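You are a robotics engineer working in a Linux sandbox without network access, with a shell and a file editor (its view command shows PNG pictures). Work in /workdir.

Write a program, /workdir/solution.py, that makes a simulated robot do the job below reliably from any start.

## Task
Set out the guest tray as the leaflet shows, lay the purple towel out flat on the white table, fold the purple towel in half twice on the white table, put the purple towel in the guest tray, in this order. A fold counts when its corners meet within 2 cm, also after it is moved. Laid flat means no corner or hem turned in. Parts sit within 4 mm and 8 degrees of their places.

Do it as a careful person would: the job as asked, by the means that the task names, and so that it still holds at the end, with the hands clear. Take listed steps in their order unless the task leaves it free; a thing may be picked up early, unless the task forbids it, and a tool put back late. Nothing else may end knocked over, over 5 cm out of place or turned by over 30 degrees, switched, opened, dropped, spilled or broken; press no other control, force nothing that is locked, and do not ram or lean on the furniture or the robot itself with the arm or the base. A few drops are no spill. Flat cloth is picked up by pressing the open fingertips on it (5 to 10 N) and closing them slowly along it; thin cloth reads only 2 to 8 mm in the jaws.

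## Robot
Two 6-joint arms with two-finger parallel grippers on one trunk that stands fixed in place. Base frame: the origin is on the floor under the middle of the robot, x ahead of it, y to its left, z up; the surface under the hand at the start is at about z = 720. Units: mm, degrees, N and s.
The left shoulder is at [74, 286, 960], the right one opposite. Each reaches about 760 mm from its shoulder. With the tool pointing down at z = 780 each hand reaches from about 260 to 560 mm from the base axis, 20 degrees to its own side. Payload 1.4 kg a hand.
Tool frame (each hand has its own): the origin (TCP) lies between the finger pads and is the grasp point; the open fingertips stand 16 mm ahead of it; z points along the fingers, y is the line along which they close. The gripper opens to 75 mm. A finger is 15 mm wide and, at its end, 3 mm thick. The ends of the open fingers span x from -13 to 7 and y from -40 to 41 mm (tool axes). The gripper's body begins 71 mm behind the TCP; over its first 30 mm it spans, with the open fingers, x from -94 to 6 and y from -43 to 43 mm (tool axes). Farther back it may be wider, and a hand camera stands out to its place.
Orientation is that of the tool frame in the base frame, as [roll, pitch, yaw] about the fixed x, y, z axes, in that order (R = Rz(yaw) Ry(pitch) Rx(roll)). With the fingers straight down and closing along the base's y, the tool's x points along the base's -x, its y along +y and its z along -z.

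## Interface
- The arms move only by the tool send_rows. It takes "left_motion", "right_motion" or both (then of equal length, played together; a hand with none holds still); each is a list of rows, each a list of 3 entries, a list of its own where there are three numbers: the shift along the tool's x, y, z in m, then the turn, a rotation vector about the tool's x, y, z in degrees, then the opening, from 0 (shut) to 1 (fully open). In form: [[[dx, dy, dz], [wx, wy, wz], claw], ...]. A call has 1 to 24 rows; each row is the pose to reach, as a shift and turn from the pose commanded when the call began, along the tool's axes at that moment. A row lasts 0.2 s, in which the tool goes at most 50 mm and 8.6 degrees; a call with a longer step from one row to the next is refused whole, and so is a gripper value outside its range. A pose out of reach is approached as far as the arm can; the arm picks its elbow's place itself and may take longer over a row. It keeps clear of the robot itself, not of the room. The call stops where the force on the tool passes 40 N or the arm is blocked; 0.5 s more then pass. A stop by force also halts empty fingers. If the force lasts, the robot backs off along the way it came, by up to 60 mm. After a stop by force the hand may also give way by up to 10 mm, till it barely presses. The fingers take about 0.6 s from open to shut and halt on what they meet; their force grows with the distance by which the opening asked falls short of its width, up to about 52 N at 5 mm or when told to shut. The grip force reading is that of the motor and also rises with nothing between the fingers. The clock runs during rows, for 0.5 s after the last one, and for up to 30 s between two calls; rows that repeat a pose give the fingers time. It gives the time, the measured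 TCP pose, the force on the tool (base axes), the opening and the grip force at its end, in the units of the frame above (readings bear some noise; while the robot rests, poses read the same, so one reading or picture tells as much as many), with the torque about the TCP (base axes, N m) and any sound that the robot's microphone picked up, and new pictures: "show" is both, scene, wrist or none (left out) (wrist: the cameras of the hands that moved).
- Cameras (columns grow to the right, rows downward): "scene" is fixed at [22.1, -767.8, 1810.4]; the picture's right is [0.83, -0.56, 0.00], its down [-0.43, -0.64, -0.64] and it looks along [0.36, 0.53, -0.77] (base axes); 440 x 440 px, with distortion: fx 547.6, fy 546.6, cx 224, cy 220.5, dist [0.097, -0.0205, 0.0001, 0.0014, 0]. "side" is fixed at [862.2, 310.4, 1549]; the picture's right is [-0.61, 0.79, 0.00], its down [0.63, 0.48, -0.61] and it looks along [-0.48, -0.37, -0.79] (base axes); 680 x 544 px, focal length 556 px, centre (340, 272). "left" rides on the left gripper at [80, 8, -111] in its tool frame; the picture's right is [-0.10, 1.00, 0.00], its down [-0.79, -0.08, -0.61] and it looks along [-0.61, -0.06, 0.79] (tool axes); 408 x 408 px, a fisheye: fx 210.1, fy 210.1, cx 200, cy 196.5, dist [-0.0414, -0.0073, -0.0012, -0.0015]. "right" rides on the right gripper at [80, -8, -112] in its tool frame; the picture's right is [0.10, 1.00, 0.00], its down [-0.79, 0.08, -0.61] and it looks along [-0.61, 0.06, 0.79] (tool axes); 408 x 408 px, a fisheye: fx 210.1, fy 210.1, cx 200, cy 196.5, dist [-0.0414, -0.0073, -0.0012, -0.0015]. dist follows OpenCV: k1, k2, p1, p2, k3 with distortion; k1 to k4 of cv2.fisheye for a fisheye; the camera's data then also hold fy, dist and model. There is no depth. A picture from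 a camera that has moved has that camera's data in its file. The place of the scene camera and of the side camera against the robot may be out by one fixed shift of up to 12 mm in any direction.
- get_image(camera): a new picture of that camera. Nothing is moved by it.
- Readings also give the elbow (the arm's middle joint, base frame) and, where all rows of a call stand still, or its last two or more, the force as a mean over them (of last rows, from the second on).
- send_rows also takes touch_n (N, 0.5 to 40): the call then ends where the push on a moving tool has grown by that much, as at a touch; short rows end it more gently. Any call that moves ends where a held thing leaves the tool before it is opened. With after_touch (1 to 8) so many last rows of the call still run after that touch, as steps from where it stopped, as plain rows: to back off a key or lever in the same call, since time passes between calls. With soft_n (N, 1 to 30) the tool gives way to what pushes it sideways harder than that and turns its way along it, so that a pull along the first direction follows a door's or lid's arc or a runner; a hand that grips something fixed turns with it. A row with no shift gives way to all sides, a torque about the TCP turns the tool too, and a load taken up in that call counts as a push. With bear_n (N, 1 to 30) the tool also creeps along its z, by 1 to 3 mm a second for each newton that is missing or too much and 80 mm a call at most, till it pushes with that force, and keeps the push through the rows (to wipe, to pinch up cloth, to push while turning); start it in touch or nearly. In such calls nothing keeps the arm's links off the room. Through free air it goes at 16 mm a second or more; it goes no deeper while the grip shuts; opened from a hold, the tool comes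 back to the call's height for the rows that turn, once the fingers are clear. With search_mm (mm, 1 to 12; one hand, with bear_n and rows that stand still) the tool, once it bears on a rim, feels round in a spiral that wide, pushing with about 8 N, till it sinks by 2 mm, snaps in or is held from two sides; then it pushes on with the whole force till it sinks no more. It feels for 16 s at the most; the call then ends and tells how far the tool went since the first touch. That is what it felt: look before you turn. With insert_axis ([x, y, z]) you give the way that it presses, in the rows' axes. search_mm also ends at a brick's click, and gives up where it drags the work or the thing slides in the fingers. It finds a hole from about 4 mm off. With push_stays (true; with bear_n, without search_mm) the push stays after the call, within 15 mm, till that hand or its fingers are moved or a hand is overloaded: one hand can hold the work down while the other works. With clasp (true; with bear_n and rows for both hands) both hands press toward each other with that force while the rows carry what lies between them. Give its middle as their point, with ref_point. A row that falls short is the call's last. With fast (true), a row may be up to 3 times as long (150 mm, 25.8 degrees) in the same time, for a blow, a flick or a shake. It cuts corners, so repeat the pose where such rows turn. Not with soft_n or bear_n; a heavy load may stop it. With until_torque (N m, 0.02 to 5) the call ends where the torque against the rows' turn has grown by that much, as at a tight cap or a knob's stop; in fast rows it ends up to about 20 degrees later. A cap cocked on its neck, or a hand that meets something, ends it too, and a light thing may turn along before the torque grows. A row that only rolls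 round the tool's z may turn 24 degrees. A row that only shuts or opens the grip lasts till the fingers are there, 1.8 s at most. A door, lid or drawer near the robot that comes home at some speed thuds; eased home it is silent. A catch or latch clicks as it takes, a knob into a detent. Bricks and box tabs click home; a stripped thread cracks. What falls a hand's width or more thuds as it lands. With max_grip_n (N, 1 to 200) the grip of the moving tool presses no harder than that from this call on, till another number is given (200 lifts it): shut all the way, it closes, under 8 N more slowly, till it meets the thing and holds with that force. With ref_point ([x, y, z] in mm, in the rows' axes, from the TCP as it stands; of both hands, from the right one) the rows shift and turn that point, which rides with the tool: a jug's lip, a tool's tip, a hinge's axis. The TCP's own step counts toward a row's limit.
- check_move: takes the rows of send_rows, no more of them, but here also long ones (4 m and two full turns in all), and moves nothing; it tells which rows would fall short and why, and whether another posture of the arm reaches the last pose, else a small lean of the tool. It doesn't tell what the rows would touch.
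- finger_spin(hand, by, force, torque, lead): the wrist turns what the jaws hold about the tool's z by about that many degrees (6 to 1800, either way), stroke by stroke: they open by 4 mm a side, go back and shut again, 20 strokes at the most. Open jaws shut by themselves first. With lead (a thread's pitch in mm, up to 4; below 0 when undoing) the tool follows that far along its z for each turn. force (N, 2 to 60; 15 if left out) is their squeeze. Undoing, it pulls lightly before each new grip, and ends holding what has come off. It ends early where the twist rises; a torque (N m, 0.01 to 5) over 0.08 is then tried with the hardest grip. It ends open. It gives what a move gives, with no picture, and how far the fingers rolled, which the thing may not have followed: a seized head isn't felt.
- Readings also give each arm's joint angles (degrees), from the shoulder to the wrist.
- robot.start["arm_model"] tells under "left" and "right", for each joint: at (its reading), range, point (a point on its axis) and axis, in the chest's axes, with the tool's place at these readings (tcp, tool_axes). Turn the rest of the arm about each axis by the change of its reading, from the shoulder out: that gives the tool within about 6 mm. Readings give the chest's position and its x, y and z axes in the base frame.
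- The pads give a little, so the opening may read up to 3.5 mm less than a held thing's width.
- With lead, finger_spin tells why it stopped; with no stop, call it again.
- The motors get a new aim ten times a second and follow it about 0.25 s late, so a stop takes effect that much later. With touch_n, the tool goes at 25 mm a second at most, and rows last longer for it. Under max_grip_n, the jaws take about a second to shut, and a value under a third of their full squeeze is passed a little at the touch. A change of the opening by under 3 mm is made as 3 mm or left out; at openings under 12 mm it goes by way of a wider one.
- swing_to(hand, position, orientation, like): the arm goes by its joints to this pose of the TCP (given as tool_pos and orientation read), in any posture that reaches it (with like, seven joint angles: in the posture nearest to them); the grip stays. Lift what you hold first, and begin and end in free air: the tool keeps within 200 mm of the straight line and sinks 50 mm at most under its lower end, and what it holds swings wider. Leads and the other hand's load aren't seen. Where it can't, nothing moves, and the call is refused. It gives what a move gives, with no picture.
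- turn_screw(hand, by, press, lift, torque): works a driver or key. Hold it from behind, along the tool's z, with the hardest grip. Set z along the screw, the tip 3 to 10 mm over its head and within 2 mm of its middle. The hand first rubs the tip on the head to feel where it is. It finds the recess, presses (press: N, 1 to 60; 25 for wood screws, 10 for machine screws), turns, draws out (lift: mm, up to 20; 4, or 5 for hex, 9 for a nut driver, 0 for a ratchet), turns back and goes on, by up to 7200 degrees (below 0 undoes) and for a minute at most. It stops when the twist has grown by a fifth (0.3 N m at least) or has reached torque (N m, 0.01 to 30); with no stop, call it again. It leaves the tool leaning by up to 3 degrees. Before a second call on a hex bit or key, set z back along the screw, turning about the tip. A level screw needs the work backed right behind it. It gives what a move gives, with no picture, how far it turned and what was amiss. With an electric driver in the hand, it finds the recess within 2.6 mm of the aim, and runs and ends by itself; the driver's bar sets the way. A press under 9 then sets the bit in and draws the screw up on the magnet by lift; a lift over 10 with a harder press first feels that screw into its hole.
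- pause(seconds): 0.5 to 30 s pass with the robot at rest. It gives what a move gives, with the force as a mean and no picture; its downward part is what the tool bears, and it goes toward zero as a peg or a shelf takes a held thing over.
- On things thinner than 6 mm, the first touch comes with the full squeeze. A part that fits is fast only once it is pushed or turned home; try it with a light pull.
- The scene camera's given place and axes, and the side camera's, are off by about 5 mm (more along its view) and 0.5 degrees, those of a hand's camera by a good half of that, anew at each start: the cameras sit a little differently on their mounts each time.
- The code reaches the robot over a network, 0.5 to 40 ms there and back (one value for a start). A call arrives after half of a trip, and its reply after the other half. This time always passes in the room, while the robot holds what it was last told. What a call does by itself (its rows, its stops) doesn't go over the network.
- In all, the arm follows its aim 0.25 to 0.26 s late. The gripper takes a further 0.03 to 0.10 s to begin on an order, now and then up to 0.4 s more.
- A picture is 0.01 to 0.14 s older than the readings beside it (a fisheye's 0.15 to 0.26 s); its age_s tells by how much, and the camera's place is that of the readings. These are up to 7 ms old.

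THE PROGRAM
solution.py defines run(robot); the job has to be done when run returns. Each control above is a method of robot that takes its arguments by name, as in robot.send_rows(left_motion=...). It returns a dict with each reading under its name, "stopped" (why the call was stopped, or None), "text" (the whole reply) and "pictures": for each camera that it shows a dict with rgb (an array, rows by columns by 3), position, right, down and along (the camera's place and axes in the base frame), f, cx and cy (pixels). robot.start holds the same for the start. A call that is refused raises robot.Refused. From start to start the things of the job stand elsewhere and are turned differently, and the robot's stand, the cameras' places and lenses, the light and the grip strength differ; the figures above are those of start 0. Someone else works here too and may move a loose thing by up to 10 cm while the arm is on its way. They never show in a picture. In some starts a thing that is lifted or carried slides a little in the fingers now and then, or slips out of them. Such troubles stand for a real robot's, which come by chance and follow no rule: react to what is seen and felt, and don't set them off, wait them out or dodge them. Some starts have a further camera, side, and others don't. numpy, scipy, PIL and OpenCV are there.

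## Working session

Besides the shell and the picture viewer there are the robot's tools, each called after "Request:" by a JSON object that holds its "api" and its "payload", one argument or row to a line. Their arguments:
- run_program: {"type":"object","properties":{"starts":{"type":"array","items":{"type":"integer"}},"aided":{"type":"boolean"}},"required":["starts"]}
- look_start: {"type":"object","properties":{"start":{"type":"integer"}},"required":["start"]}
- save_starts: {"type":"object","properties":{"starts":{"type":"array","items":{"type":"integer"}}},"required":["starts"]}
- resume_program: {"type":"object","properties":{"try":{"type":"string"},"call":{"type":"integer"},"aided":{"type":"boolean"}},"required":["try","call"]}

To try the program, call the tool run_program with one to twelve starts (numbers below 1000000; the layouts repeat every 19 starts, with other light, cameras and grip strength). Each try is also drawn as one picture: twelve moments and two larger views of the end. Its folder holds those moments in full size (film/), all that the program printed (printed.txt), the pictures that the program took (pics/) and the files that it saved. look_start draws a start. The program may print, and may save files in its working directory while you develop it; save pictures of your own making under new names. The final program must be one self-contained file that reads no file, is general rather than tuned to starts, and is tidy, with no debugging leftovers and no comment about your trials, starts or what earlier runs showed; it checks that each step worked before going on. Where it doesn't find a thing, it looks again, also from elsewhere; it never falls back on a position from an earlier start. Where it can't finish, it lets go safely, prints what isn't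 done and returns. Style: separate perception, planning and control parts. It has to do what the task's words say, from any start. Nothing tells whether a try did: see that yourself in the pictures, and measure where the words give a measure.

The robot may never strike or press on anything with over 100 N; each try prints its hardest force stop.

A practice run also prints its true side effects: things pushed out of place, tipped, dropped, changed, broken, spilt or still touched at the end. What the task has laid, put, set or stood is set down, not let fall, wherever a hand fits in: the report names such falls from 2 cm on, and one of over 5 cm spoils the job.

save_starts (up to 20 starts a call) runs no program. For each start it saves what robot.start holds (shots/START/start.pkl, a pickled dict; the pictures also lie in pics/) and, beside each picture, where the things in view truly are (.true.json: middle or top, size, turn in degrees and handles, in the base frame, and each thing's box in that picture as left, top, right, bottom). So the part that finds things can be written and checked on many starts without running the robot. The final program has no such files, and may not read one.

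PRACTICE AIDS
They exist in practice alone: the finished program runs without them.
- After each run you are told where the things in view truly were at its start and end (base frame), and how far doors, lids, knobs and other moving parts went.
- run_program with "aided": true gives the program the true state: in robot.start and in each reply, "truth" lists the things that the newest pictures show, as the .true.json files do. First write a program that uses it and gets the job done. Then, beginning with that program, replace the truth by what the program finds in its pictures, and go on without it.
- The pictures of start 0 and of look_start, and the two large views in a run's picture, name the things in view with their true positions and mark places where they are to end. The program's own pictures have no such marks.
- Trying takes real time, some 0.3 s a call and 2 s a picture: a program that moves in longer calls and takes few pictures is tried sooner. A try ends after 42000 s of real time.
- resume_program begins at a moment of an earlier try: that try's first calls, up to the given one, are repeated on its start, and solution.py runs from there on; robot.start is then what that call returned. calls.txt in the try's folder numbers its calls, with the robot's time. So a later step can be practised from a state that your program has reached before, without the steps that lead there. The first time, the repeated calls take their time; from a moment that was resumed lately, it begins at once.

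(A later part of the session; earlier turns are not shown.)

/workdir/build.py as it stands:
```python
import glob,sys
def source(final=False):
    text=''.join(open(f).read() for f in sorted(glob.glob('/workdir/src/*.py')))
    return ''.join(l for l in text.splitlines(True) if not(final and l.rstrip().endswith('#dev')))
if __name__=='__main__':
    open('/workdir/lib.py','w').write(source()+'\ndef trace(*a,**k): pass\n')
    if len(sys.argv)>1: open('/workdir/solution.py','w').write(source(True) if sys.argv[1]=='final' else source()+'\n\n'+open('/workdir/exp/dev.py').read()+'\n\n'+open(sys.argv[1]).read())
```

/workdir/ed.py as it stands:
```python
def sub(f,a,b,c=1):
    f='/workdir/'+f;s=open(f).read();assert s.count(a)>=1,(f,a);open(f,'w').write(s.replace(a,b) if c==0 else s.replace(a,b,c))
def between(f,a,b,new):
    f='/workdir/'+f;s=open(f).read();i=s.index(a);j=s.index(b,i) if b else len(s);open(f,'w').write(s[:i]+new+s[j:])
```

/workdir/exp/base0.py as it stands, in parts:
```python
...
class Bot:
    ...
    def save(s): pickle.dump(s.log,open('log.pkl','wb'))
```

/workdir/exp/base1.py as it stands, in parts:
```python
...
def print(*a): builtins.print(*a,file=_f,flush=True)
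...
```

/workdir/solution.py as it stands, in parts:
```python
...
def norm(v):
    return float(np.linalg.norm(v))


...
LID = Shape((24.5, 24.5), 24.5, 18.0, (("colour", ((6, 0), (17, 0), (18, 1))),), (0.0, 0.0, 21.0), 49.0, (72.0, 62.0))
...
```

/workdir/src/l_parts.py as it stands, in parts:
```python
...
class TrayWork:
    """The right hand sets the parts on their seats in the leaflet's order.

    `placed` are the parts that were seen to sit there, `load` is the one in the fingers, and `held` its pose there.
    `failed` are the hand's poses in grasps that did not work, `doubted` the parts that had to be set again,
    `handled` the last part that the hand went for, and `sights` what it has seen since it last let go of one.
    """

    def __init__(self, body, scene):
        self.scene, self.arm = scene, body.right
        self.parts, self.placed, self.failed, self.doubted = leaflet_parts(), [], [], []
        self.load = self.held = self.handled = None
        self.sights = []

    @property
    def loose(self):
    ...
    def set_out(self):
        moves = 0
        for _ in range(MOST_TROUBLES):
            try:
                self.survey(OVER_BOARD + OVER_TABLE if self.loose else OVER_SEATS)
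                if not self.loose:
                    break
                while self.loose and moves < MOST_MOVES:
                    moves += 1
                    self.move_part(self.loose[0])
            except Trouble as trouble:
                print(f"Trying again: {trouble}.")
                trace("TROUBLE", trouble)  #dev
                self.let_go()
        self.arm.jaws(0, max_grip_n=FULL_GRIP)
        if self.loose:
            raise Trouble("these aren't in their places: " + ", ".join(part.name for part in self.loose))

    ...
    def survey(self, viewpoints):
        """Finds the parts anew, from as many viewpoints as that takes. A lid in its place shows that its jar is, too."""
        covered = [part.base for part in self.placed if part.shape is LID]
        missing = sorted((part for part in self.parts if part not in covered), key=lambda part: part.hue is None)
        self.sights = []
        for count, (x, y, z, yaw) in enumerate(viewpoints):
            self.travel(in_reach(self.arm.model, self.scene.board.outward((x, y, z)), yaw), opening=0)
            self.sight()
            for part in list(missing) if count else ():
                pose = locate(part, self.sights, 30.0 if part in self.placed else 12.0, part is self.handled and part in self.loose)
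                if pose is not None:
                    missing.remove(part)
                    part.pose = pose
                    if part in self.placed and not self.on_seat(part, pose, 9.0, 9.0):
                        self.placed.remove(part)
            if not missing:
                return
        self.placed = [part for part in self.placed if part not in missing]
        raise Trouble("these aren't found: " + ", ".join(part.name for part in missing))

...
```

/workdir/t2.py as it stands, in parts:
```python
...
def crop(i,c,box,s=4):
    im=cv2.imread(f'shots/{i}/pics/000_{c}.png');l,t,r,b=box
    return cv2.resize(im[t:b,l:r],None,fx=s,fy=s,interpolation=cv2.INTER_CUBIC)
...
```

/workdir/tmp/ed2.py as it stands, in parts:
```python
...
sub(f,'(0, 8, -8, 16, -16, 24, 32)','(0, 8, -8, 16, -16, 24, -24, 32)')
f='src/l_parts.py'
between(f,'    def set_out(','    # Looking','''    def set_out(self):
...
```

View /workdir/tmp/m298.png

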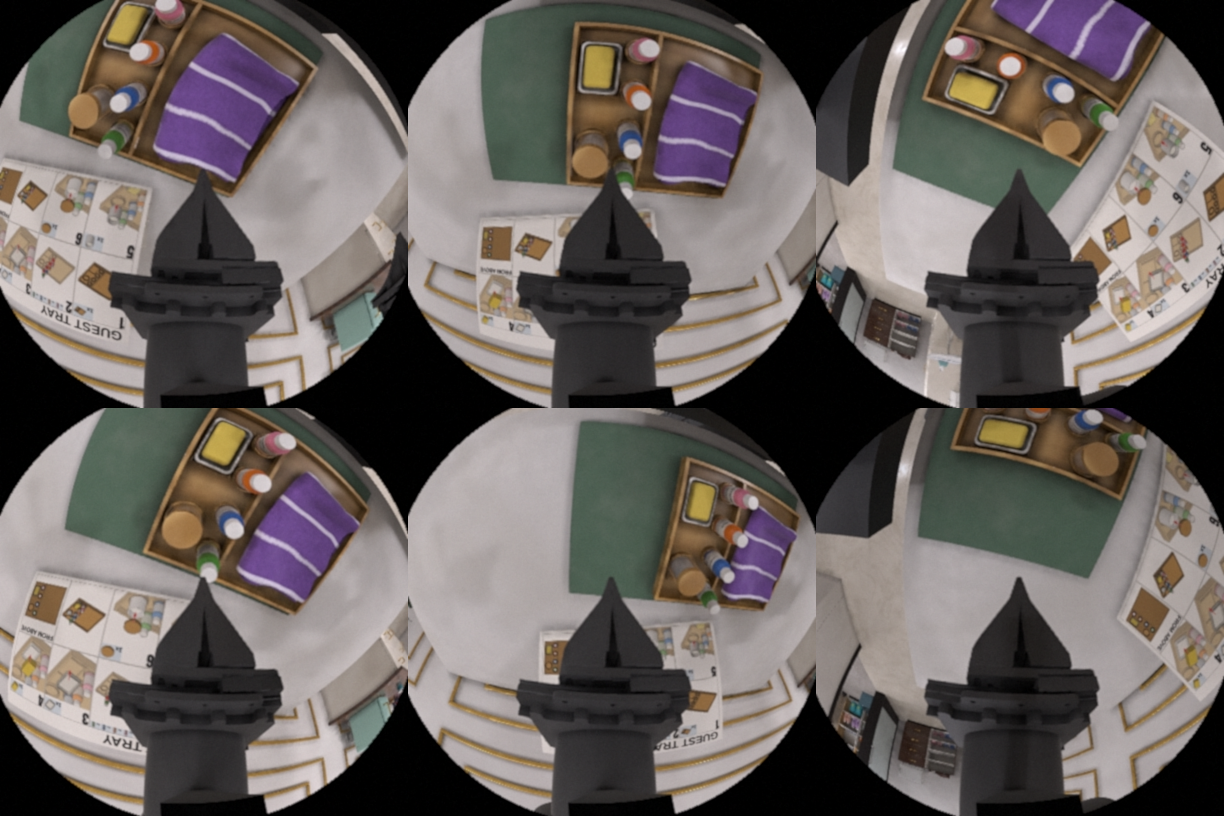

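```bash
cd /workdir; python - <<'EOF'
from ed import *
sub('src/l_parts.py',"""    `handled` the last part that the hand went for, and `sights` what it has seen since it last let go of one.
""","""    `handled` the last part that the hand went for, and `sights` what it has seen since it last let go of one.
    `complete` tells whether the last survey has found all parts in their places.
""")
sub('src/l_parts.py',"""        self.load = self.held = self.handled = None
        self.sights = []
""","""        self.load = self.held = self.handled = None
        self.sights, self.complete = [], False
""")
sub('src/l_parts.py',"""OVER_SEATS)
                if not self.loose:
                    break
""","""OVER_SEATS)
                self.complete = not self.loose
                if self.complete:
                    break
""")
sub('src/l_parts.py',"""        \"\"\"Finds the parts anew, from as many viewpoints as that takes. A lid in its place shows that its jar is, too.\"\"\"
        covered = [part.base for part in self.placed if part.shape is LID]
""","""        \"\"\"Finds the parts anew, from as many viewpoints as that takes.

        A lid in its place shows that its jar is, too; the soap shows that a dish that was seen under it has stayed.
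        \"\"\"
        covered = [part.base for part in self.placed if part.shape is LID or self.complete]
""")
EOF
python build.py exp/whole.py; timeout 100 python dry.py 0 | grep -E "=====|CRASH|TROUBLE|STOPPED|DONE|Trace|Error" | head; python build.py final; python -c "import solution; print('ok')"; diff tmp/solution_058.py solution.py; cp solution.py tmp/solution_059.py; for d in runs/058_start*; do echo -n "$(date -r $d/printed.txt +%H:%M) "; done; echo
```

```text
===== 0
#380 t=477 w=59 DONE
ok
2054a2055
>     `complete` tells whether the last survey has found all parts in their places.
2061c2062
<         self.sights = []
---
>         self.sights, self.complete = [], False
2072c2073,2074
<                 if not self.loose:
---
>                 self.complete = not self.loose
>                 if self.complete:
2106,2107c2108,2112
<         """Finds the parts anew, from as many viewpoints as that takes. A lid in its place shows that its jar is, too."""
<         covered = [part.base for part in self.placed if part.shape is LID]
---
>         """Finds the parts anew, from as many viewpoints as that takes.
> 
>         A lid in its place shows that its jar is, too; the soap shows that a dish that was seen under it has stayed.
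>         """
>         covered = [part.base for part in self.placed if part.shape is LID or self.complete]
07:54 07:58 08:02 07:59 08:08 07:58 07:55 08:11 07:58 07:50 07:57 07:57 
```

Request:
{"api": "run_program", "payload": {
  "starts": [305,307,309,314,316,317],
  "aided": false
}}

```text
start 305: the program ran to its end; ended at 664 s after 406 calls; force stops 0; side effects: none; picture: runs/059_start305/film.png
truly, at the start (base frame, mm): small shampoo bottle middle [420.0, -409.0, 770.0], turned 45.0 degrees; small conditioner bottle middle [495.0, -301.0, 770.0], turned 177.0 degrees; small body wash bottle middle [480.0, -385.0, 770.0], turned -97.0 degrees; small lotion bottle middle [396.0, -299.0, 770.0], turned -4.0 degrees; china soap dish middle [325.0, -323.0, 736.0], turned -88.0 degrees; guest soap middle [240.0, -395.0, 739.0], turned -92.0 degrees; cotton pad jar middle [337.0, -403.0, 756.0], turned -90.0 degrees; wooden jar lid middle [228.0, -320.0, 737.0], turned -88.0 degrees; purple towel middle [547.0, 276.0, 733.0], its own corners [[581.0, 96.0, 727.0], [695.0, 342.0, 723.0], [482.0, 459.0, 725.0], [399.0, 215.0, 723.0]], 54% lying open; white table top [565.0, -260.0, 720.0], turned -90.0 degrees; guest tray top [355.0, -55.0, 734.0], turned -90.0 degrees; bamboo guest tray middle [355.0, -112.0, 741.0], turned -90.0 degrees; green work board middle [345.0, -190.0, 724.0], turned -90.0 degrees; guest tray leaflet middle [648.0, -135.0, 853.0], turned -89.0 degrees
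truly, at the end (base frame, mm): small shampoo bottle middle [451.0, -174.0, 776.0], turned 159.0 degrees; small conditioner bottle middle [387.0, -172.0, 776.0], turned 101.0 degrees; small body wash bottle middle [322.0, -173.0, 776.0], turned 58.0 degrees; small lotion bottle middle [259.0, -174.0, 776.0], turned 148.0 degrees; china soap dish middle [292.0, -226.0, 742.0], turned -90.0 degrees; guest soap middle [290.0, -227.0, 750.0], turned -90.0 degrees; cotton pad jar middle [419.0, -226.0, 762.0], turned -146.0 degrees; wooden jar lid middle [419.0, -226.0, 792.0], turned 136.0 degrees; purple towel middle [358.0, -53.0, 749.0], its own corners [[444.0, 24.0, 755.0], [445.0, 14.0, 737.0], [439.0, 14.0, 743.0], [446.0, 18.0, 748.0]], 24% lying open; white table top [565.0, -260.0, 720.0], turned -90.0 degrees; guest tray top [355.0, -55.0, 734.0], turned -90.0 degrees; green work board middle [345.0, -190.0, 724.0], turned -90.0 degrees; bamboo guest tray middle [355.0, -112.0, 741.0], turned -90.0 degrees; guest tray leaflet middle [648.0, -135.0, 853.0], turned -89.0 degrees
The tray is set out, and the towel lies folded in it.

start 307: the program ran to its end; ended at 658 s after 392 calls; force stops 0; side effects: none; picture: runs/059_start307/film.png
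truly, at the start (base frame, mm): small shampoo bottle middle [415.0, -535.0, 770.0], turned -83.0 degrees; small conditioner bottle middle [472.0, -473.0, 770.0], turned -117.0 degrees; small body wash bottle middle [494.0, -548.0, 770.0], turned 58.0 degrees; small lotion bottle middle [415.0, -465.0, 770.0], turned -97.0 degrees; china soap dish middle [325.0, -473.0, 736.0], turned -88.0 degrees; guest soap middle [240.0, -545.0, 739.0], turned -92.0 degrees; cotton pad jar middle [308.0, -548.0, 756.0], turned 90.0 degrees; wooden jar lid middle [228.0, -470.0, 737.0], turned -88.0 degrees; purple towel middle [564.0, 101.0, 733.0], its own corners [[630.0, -70.0, 727.0], [698.0, 193.0, 723.0], [467.0, 269.0, 725.0], [429.0, 14.0, 723.0]], 54% lying open; white table top [565.0, -410.0, 720.0], turned -90.0 degrees; guest tray top [355.0, -205.0, 734.0], turned -90.0 degrees; green work board middle [345.0, -340.0, 724.0], turned -90.0 degrees; bamboo guest tray middle [355.0, -262.0, 741.0], turned -90.0 degrees; guest tray leaflet middle [680.0, -424.0, 853.0], turned -94.0 degrees
truly, at the end (base frame, mm): small shampoo bottle middle [450.0, -323.0, 776.0], turned -79.0 degrees; small conditioner bottle middle [387.0, -322.0, 776.0], turned 156.0 degrees; small body wash bottle middle [322.0, -323.0, 776.0], turned -111.0 degrees; small lotion bottle middle [259.0, -323.0, 776.0], turned -66.0 degrees; china soap dish middle [290.0, -376.0, 742.0], turned -90.0 degrees; guest soap middle [291.0, -375.0, 750.0], turned -91.0 degrees; cotton pad jar middle [418.0, -376.0, 762.0], turned 66.0 degrees; wooden jar lid middle [418.0, -375.0, 792.0], turned -100.0 degrees; purple towel middle [362.0, -194.0, 748.0], its own corners [[456.0, -125.0, 755.0],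 [457.0, -134.0, 737.0], [449.0, -125.0, 741.0], [452.0, -128.0, 749.0]], 25% lying open; white table top [565.0, -410.0, 720.0], turned -90.0 degrees; guest tray top [355.0, -205.0, 734.0], turned -90.0 degrees; green work board middle [345.0, -340.0, 724.0], turned -90.0 degrees; bamboo guest tray middle [355.0, -262.0, 741.0], turned -90.0 degrees; guest tray leaflet middle [680.0, -424.0, 853.0], turned -94.0 degrees
Trying again: the body wash bottle has slipped out of the fingers.
The tray is set out, and the towel lies folded in it.

start 309: the program ran to its end; ended at 646 s after 401 calls; force stops 0; side effects: none; picture: runs/059_start309/film.png
truly, at the start (base frame, mm): small shampoo bottle middle [412.0, -472.0, 770.0], turned -106.0 degrees; small conditioner bottle middle [480.0, -415.0, 770.0], turned -84.0 degrees; small body wash bottle middle [480.0, -485.0, 770.0], turned -97.0 degrees; small lotion bottle middle [415.0, -415.0, 770.0], turned -97.0 degrees; china soap dish middle [325.0, -423.0, 736.0], turned -88.0 degrees; guest soap middle [240.0, -495.0, 739.0], turned -92.0 degrees; cotton pad jar middle [337.0, -503.0, 756.0], turned -90.0 degrees; wooden jar lid middle [228.0, -420.0, 737.0], turned -88.0 degrees; purple towel middle [529.0, 171.0, 733.0], its own corners [[549.0, -11.0, 727.0], [681.0, 226.0, 723.0], [477.0, 358.0, 725.0], [376.0, 121.0, 723.0]], 54% lying open; white table top [565.0, -360.0, 720.0], turned -90.0 degrees; guest tray top [355.0, -155.0, 734.0], turned -90.0 degrees; green work board middle [345.0, -290.0, 724.0], turned -90.0 degrees; bamboo guest tray middle [355.0, -212.0, 741.0], turned -90.0 degrees; guest tray leaflet middle [673.0, -268.0, 853.0], turned -99.0 degrees
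truly, at the end (base frame, mm): small shampoo bottle middle [450.0, -273.0, 776.0], turned -67.0 degrees; small conditioner bottle middle [386.0, -273.0, 776.0], turned -54.0 degrees; small body wash bottle middle [322.0, -273.0, 776.0], turned -169.0 degrees; small lotion bottle middle [258.0, -273.0, 776.0], turned 4.0 degrees; china soap dish middle [292.0, -325.0, 742.0], turned -90.0 degrees; guest soap middle [291.0, -326.0, 750.0], turned -89.0 degrees; cotton pad jar middle [420.0, -327.0, 762.0], turned -136.0 degrees; wooden jar lid middle [420.0, -327.0, 792.0], turned 160.0 degrees; purple towel middle [360.0, -153.0, 747.0], its own corners [[459.0, -103.0, 756.0], [460.0, -100.0, 737.0], [458.0, -97.0, 742.0], [454.0, -85.0, 747.0]], 26% lying open; white table top [565.0, -360.0, 720.0], turned -90.0 degrees; guest tray top [355.0, -155.0, 734.0], turned -90.0 degrees; green work board middle [345.0, -290.0, 724.0], turned -90.0 degrees; bamboo guest tray middle [355.0, -212.0, 741.0], turned -90.0 degrees; guest tray leaflet middle [673.0, -268.0, 853.0], turned -99.0 degrees
The tray is set out, and the towel lies folded in it.

start 314: the program ran to its end; ended at 633 s after 396 calls; force stops 0; side effects: none; picture: runs/059_start314/film.png
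truly, at the start (base frame, mm): small shampoo bottle middle [421.0, -505.0, 770.0], turned -33.0 degrees; small conditioner bottle middle [480.0, -415.0, 770.0], turned -84.0 degrees; small body wash bottle middle [480.0, -485.0, 770.0], turned -97.0 degrees; small lotion bottle middle [415.0, -415.0, 770.0], turned -97.0 degrees; china soap dish middle [325.0, -423.0, 736.0], turned -88.0 degrees; guest soap middle [240.0, -495.0, 739.0], turned -92.0 degrees; cotton pad jar middle [337.0, -503.0, 756.0], turned -90.0 degrees; wooden jar lid middle [228.0, -420.0, 737.0], turned -88.0 degrees; purple towel middle [490.0, 188.0, 733.0], its own corners [[517.0, 7.0, 727.0], [640.0, 249.0, 723.0], [431.0, 374.0, 725.0], [339.0, 132.0, 723.0]], 54% lying open; white table top [565.0, -360.0, 720.0], turned -90.0 degrees; guest tray top [355.0, -155.0, 734.0], turned -90.0 degrees; bamboo guest tray middle [355.0, -212.0, 741.0], turned -90.0 degrees; green work board middle [345.0, -290.0, 724.0], turned -90.0 degrees; guest tray leaflet middle [639.0, -300.0, 853.0], turned -88.0 degrees
truly, at the end (base frame, mm): small shampoo bottle middle [451.0, -272.0, 776.0], turned -3.0 degrees; small conditioner bottle middle [387.0, -273.0, 776.0], turned -55.0 degrees; small body wash bottle middle [322.0, -273.0, 776.0], turned -156.0 degrees; small lotion bottle middle [258.0, -273.0, 776.0], turned -79.0 degrees; china soap dish middle [291.0, -325.0, 742.0], turned -90.0 degrees; guest soap middle [292.0, -324.0, 750.0], turned -93.0 degrees; cotton pad jar middle [420.0, -326.0, 762.0], turned -126.0 degrees; wooden jar lid middle [419.0, -326.0, 792.0], turned -89.0 degrees; purple towel middle [365.0, -148.0, 748.0], its own corners [[454.0, -80.0, 754.0],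 [457.0, -82.0, 737.0], [451.0, -77.0, 741.0], [446.0, -74.0, 748.0]], 26% lying open; white table top [565.0, -360.0, 720.0], turned -90.0 degrees; guest tray top [355.0, -155.0, 734.0], turned -90.0 degrees; green work board middle [345.0, -290.0, 724.0], turned -90.0 degrees; bamboo guest tray middle [355.0, -212.0, 741.0], turned -90.0 degrees; guest tray leaflet middle [639.0, -300.0, 853.0], turned -88.0 degrees
The tray is set out, and the towel lies folded in it.

start 316: the program ran to its end; ended at 610 s after 386 calls; force stops 0; side effects: none; picture: runs/059_start316/film.png
truly, at the start (base frame, mm): small shampoo bottle middle [407.0, -429.0, 770.0], turned -24.0 degrees; small conditioner bottle middle [475.0, -351.0, 770.0], turned 54.0 degrees; small body wash bottle middle [480.0, -435.0, 770.0], turned -97.0 degrees; small lotion bottle middle [415.0, -365.0, 770.0], turned -97.0 degrees; china soap dish middle [325.0, -373.0, 736.0], turned -88.0 degrees; guest soap middle [240.0, -445.0, 739.0], turned -92.0 degrees; cotton pad jar middle [337.0, -453.0, 756.0], turned -90.0 degrees; wooden jar lid middle [228.0, -370.0, 737.0], turned -88.0 degrees; purple towel middle [529.0, 217.0, 733.0], its own corners [[585.0, 42.0, 727.0], [668.0, 300.0, 723.0], [442.0, 391.0, 725.0], [389.0, 138.0, 723.0]], 54% lying open; white table top [565.0, -310.0, 720.0], turned -90.0 degrees; guest tray top [355.0, -105.0, 734.0], turned -90.0 degrees; bamboo guest tray middle [355.0, -162.0, 741.0], turned -90.0 degrees; green work board middle [345.0, -240.0, 724.0], turned -90.0 degrees
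truly, at the end (base frame, mm): small shampoo bottle middle [450.0, -223.0, 776.0], turned -23.0 degrees; small conditioner bottle middle [386.0, -223.0, 776.0], turned 86.0 degrees; small body wash bottle middle [322.0, -223.0, 776.0], turned 54.0 degrees; small lotion bottle middle [258.0, -223.0, 776.0], turned -82.0 degrees; china soap dish middle [292.0, -276.0, 742.0], turned -90.0 degrees; guest soap middle [290.0, -277.0, 750.0], turned -90.0 degrees; cotton pad jar middle [418.0, -276.0, 762.0], turned -140.0 degrees; wooden jar lid middle [418.0, -275.0, 792.0], turned -109.0 degrees; purple towel middle [360.0, -96.0, 748.0], its own corners [[455.0, -36.0, 761.0], [455.0, -33.0, 737.0], [454.0, -37.0, 743.0], [459.0, -38.0, 748.0]], 25% lying open; white table top [565.0, -310.0, 720.0], turned -90.0 degrees; guest tray top [355.0, -105.0, 734.0], turned -90.0 degrees; green work board middle [345.0, -240.0, 724.0], turned -90.0 degrees; bamboo guest tray middle [355.0, -162.0, 741.0], turned -90.0 degrees; guest tray leaflet middle [651.0, -344.0, 853.0], turned -91.0 degrees
The tray is set out, and the towel lies folded in it.

start 317: the program ran to its end; ended at 646 s after 400 calls; force stops 0; side effects: none; picture: runs/059_start317/film.png
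truly, at the start (base frame, mm): small shampoo bottle middle [415.0, -435.0, 770.0], turned -83.0 degrees; small conditioner bottle middle [480.0, -365.0, 770.0], turned -84.0 degrees; small body wash bottle middle [486.0, -448.0, 770.0], turned 113.0 degrees; small lotion bottle middle [415.0, -365.0, 770.0], turned -97.0 degrees; china soap dish middle [325.0, -373.0, 736.0], turned -88.0 degrees; guest soap middle [240.0, -445.0, 739.0], turned -92.0 degrees; cotton pad jar middle [337.0, -453.0, 756.0], turned -90.0 degrees; wooden jar lid middle [228.0, -370.0, 737.0], turned -88.0 degrees; purple towel middle [470.0, 229.0, 733.0], its own corners [[501.0, 48.0, 727.0], [619.0, 293.0, 723.0], [407.0, 413.0, 725.0], [321.0, 170.0, 723.0]], 54% lying open; white table top [565.0, -310.0, 720.0], turned -90.0 degrees; guest tray top [355.0, -105.0, 734.0], turned -90.0 degrees; bamboo guest tray middle [355.0, -162.0, 741.0], turned -90.0 degrees; green work board middle [345.0, -240.0, 724.0], turned -90.0 degrees
truly, at the end (base frame, mm): small shampoo bottle middle [451.0, -224.0, 776.0], turned 51.0 degrees; small conditioner bottle middle [387.0, -224.0, 776.0], turned 8.0 degrees; small body wash bottle middle [322.0, -223.0, 776.0], turned -80.0 degrees; small lotion bottle middle [258.0, -223.0, 776.0], turned -85.0 degrees; china soap dish middle [292.0, -275.0, 742.0], turned -90.0 degrees; guest soap middle [292.0, -276.0, 750.0], turned -90.0 degrees; cotton pad jar middle [419.0, -275.0, 762.0], turned -139.0 degrees; wooden jar lid middle [418.0, -275.0, 792.0], turned 137.0 degrees; purple towel middle [359.0, -95.0, 748.0], its own corners [[448.0, -29.0, 752.0], [442.0, -29.0, 737.0], [450.0, -38.0, 741.0], [448.0, -27.0, 745.0]], 25% lying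 open; white table top [565.0, -310.0, 720.0], turned -90.0 degrees; guest tray top [355.0, -105.0, 734.0], turned -90.0 degrees; green work board middle [345.0, -240.0, 724.0], turned -90.0 degrees; bamboo guest tray middle [355.0, -162.0, 741.0], turned -90.0 degrees; guest tray leaflet middle [685.0, -329.0, 853.0], turned -79.0 degrees
The tray is set out, and the towel lies folded in it.
```

```bash
cd /workdir; cmp solution.py tmp/solution_059.py && echo same; python - <<'EOF'
import numpy as np, itertools
from PIL import Image
R={
305:((355,-112),[(451,-174),(387,-172),(322,-173),(259,-174),(292,-226),(290,-227),(419,-226),(419,-226)],[[444,24,755],[445,14,737],[439,14,743],[446,18,748]]),
307:((355,-262),[(450,-323),(387,-322),(322,-323),(259,-323),(290,-376),(291,-375),(418,-376),(418,-375)],[[456,-125,755],[457,-134,737],[449,-125,741],[452,-128,749]]),
309:((355,-212),[(450,-273),(386,-273),(322,-273),(258,-273),(292,-325),(291,-326),(420,-327),(420,-327)],[[459,-103,756],[460,-100,737],[458,-97,742],[454,-85,747]]),
314:((355,-212),[(451,-272),(387,-273),(322,-273),(258,-273),(291,-325),(292,-324),(420,-326),(419,-326)],[[454,-80,754],[457,-82,737],[451,-77,741],[446,-74,748]]),
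316:((355,-162),[(450,-223),(386,-223),(322,-223),(258,-223),(292,-276),(290,-277),(418,-276),(418,-275)],[[455,-36,761],[455,-33,737],[454,-37,743],[459,-38,748]]),
317:((355,-162),[(451,-224),(387,-224),(322,-223),(258,-223),(292,-275),(292,-276),(419,-275),(418,-275)],[[448,-29,752],[442,-29,737],[450,-38,741],[448,-27,745]])}
seats=np.array([(96,-61.5),(32,-61.5),(-32,-61.5),(-96,-61.5),(-63.8,-114.2),(-63.8,-114.2),(63.8,-114.1),(63.8,-114.1)])
M=Image.new('RGB',(1280,1200))
for i,(s,(t,p,c)) in enumerate(R.items()):
    e=np.linalg.norm(np.array(p)-t-seats,axis=1);c=np.array(c,float);pairs=list(itertools.combinations(c,2))
    print(s,'parts max %.1f'%e.max(),'corners horiz %.1f  3D %.1f'%(max(np.linalg.norm((a-b)[:2]) for a,b in pairs),max(np.linalg.norm(a-b) for a,b in pairs)))
    M.paste(Image.open(f'runs/059_start{s}/film.png').crop((0,400,1280,600)),(0,200*i))
M.save('tmp/m059.png')
EOF
for d in runs/059_start*; do l=$(ls $d/pics | grep '_left.png' | tail -1 | cut -d_ -f1); n=$(ls $d/pics | grep '_right.png' | awk -F_ -v l=$l '$1+0>l+0' | wc -l); echo -n "${d: -3}:$n "; done
```

```text
same
305 parts max 1.5 corners horiz 11.2  3D 20.6
307 parts max 1.5 corners horiz 12.0  3D 20.1
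309 parts max 1.5 corners horiz 18.7  3D 20.7
314 parts max 2.3 corners horiz 13.6  3D 17.5
316 parts max 1.4 corners horiz 6.4  3D 24.2
317 parts max 1.4 corners horiz 12.0  3D 16.2
305:3 307:3 309:3 314:3 316:3 317:3 
```

View /workdir/tmp/m059.png

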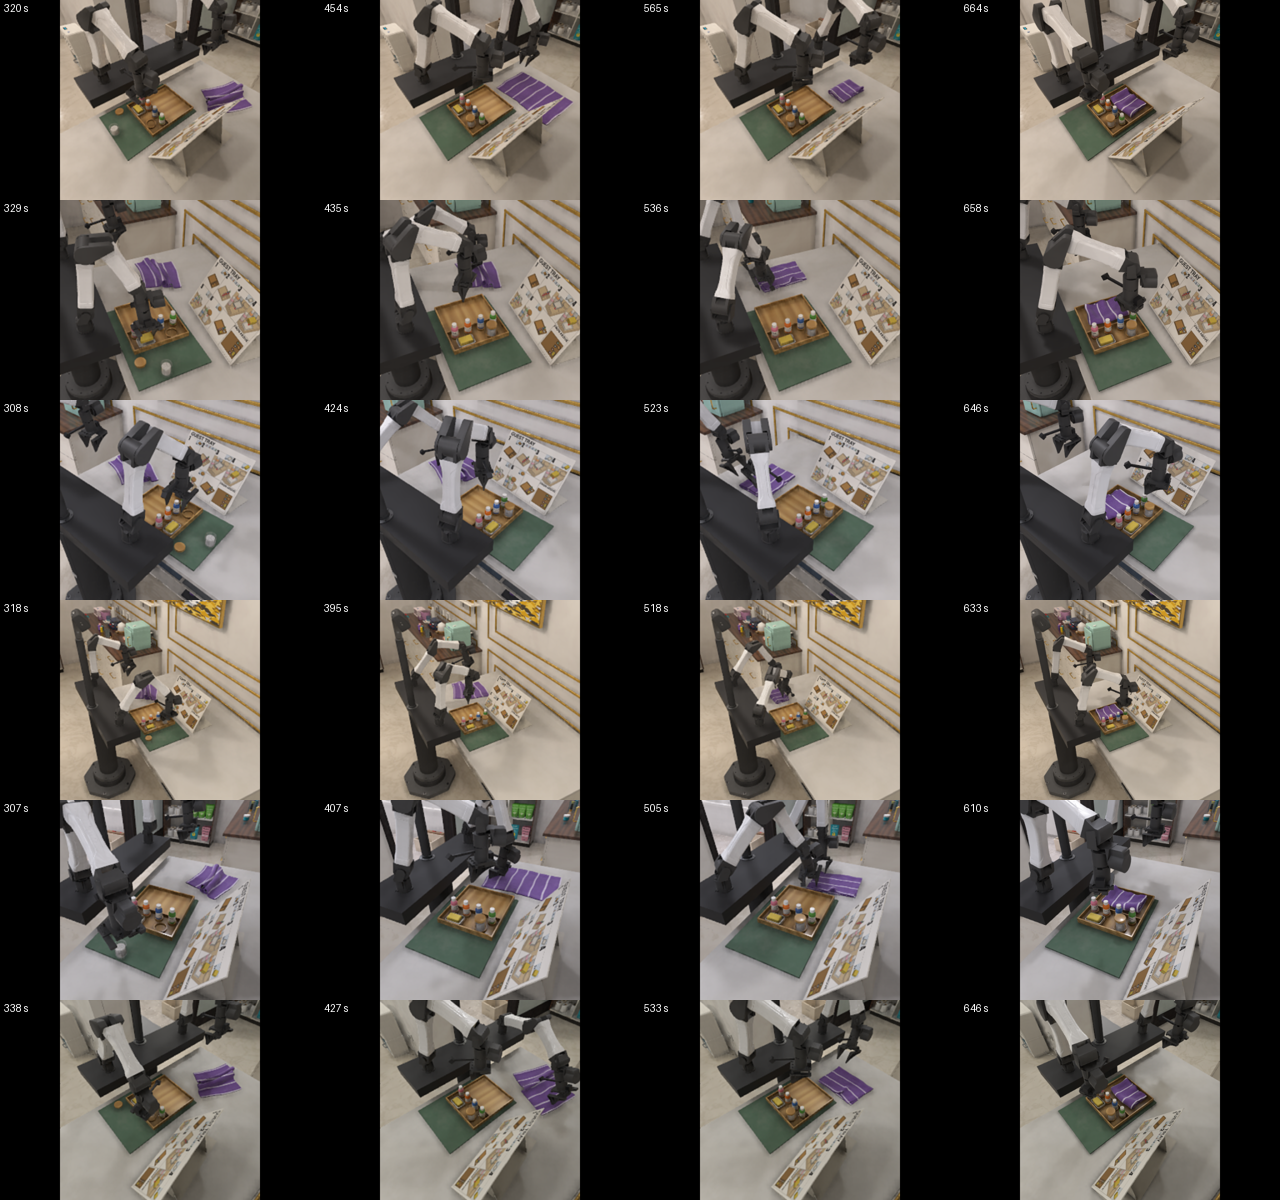

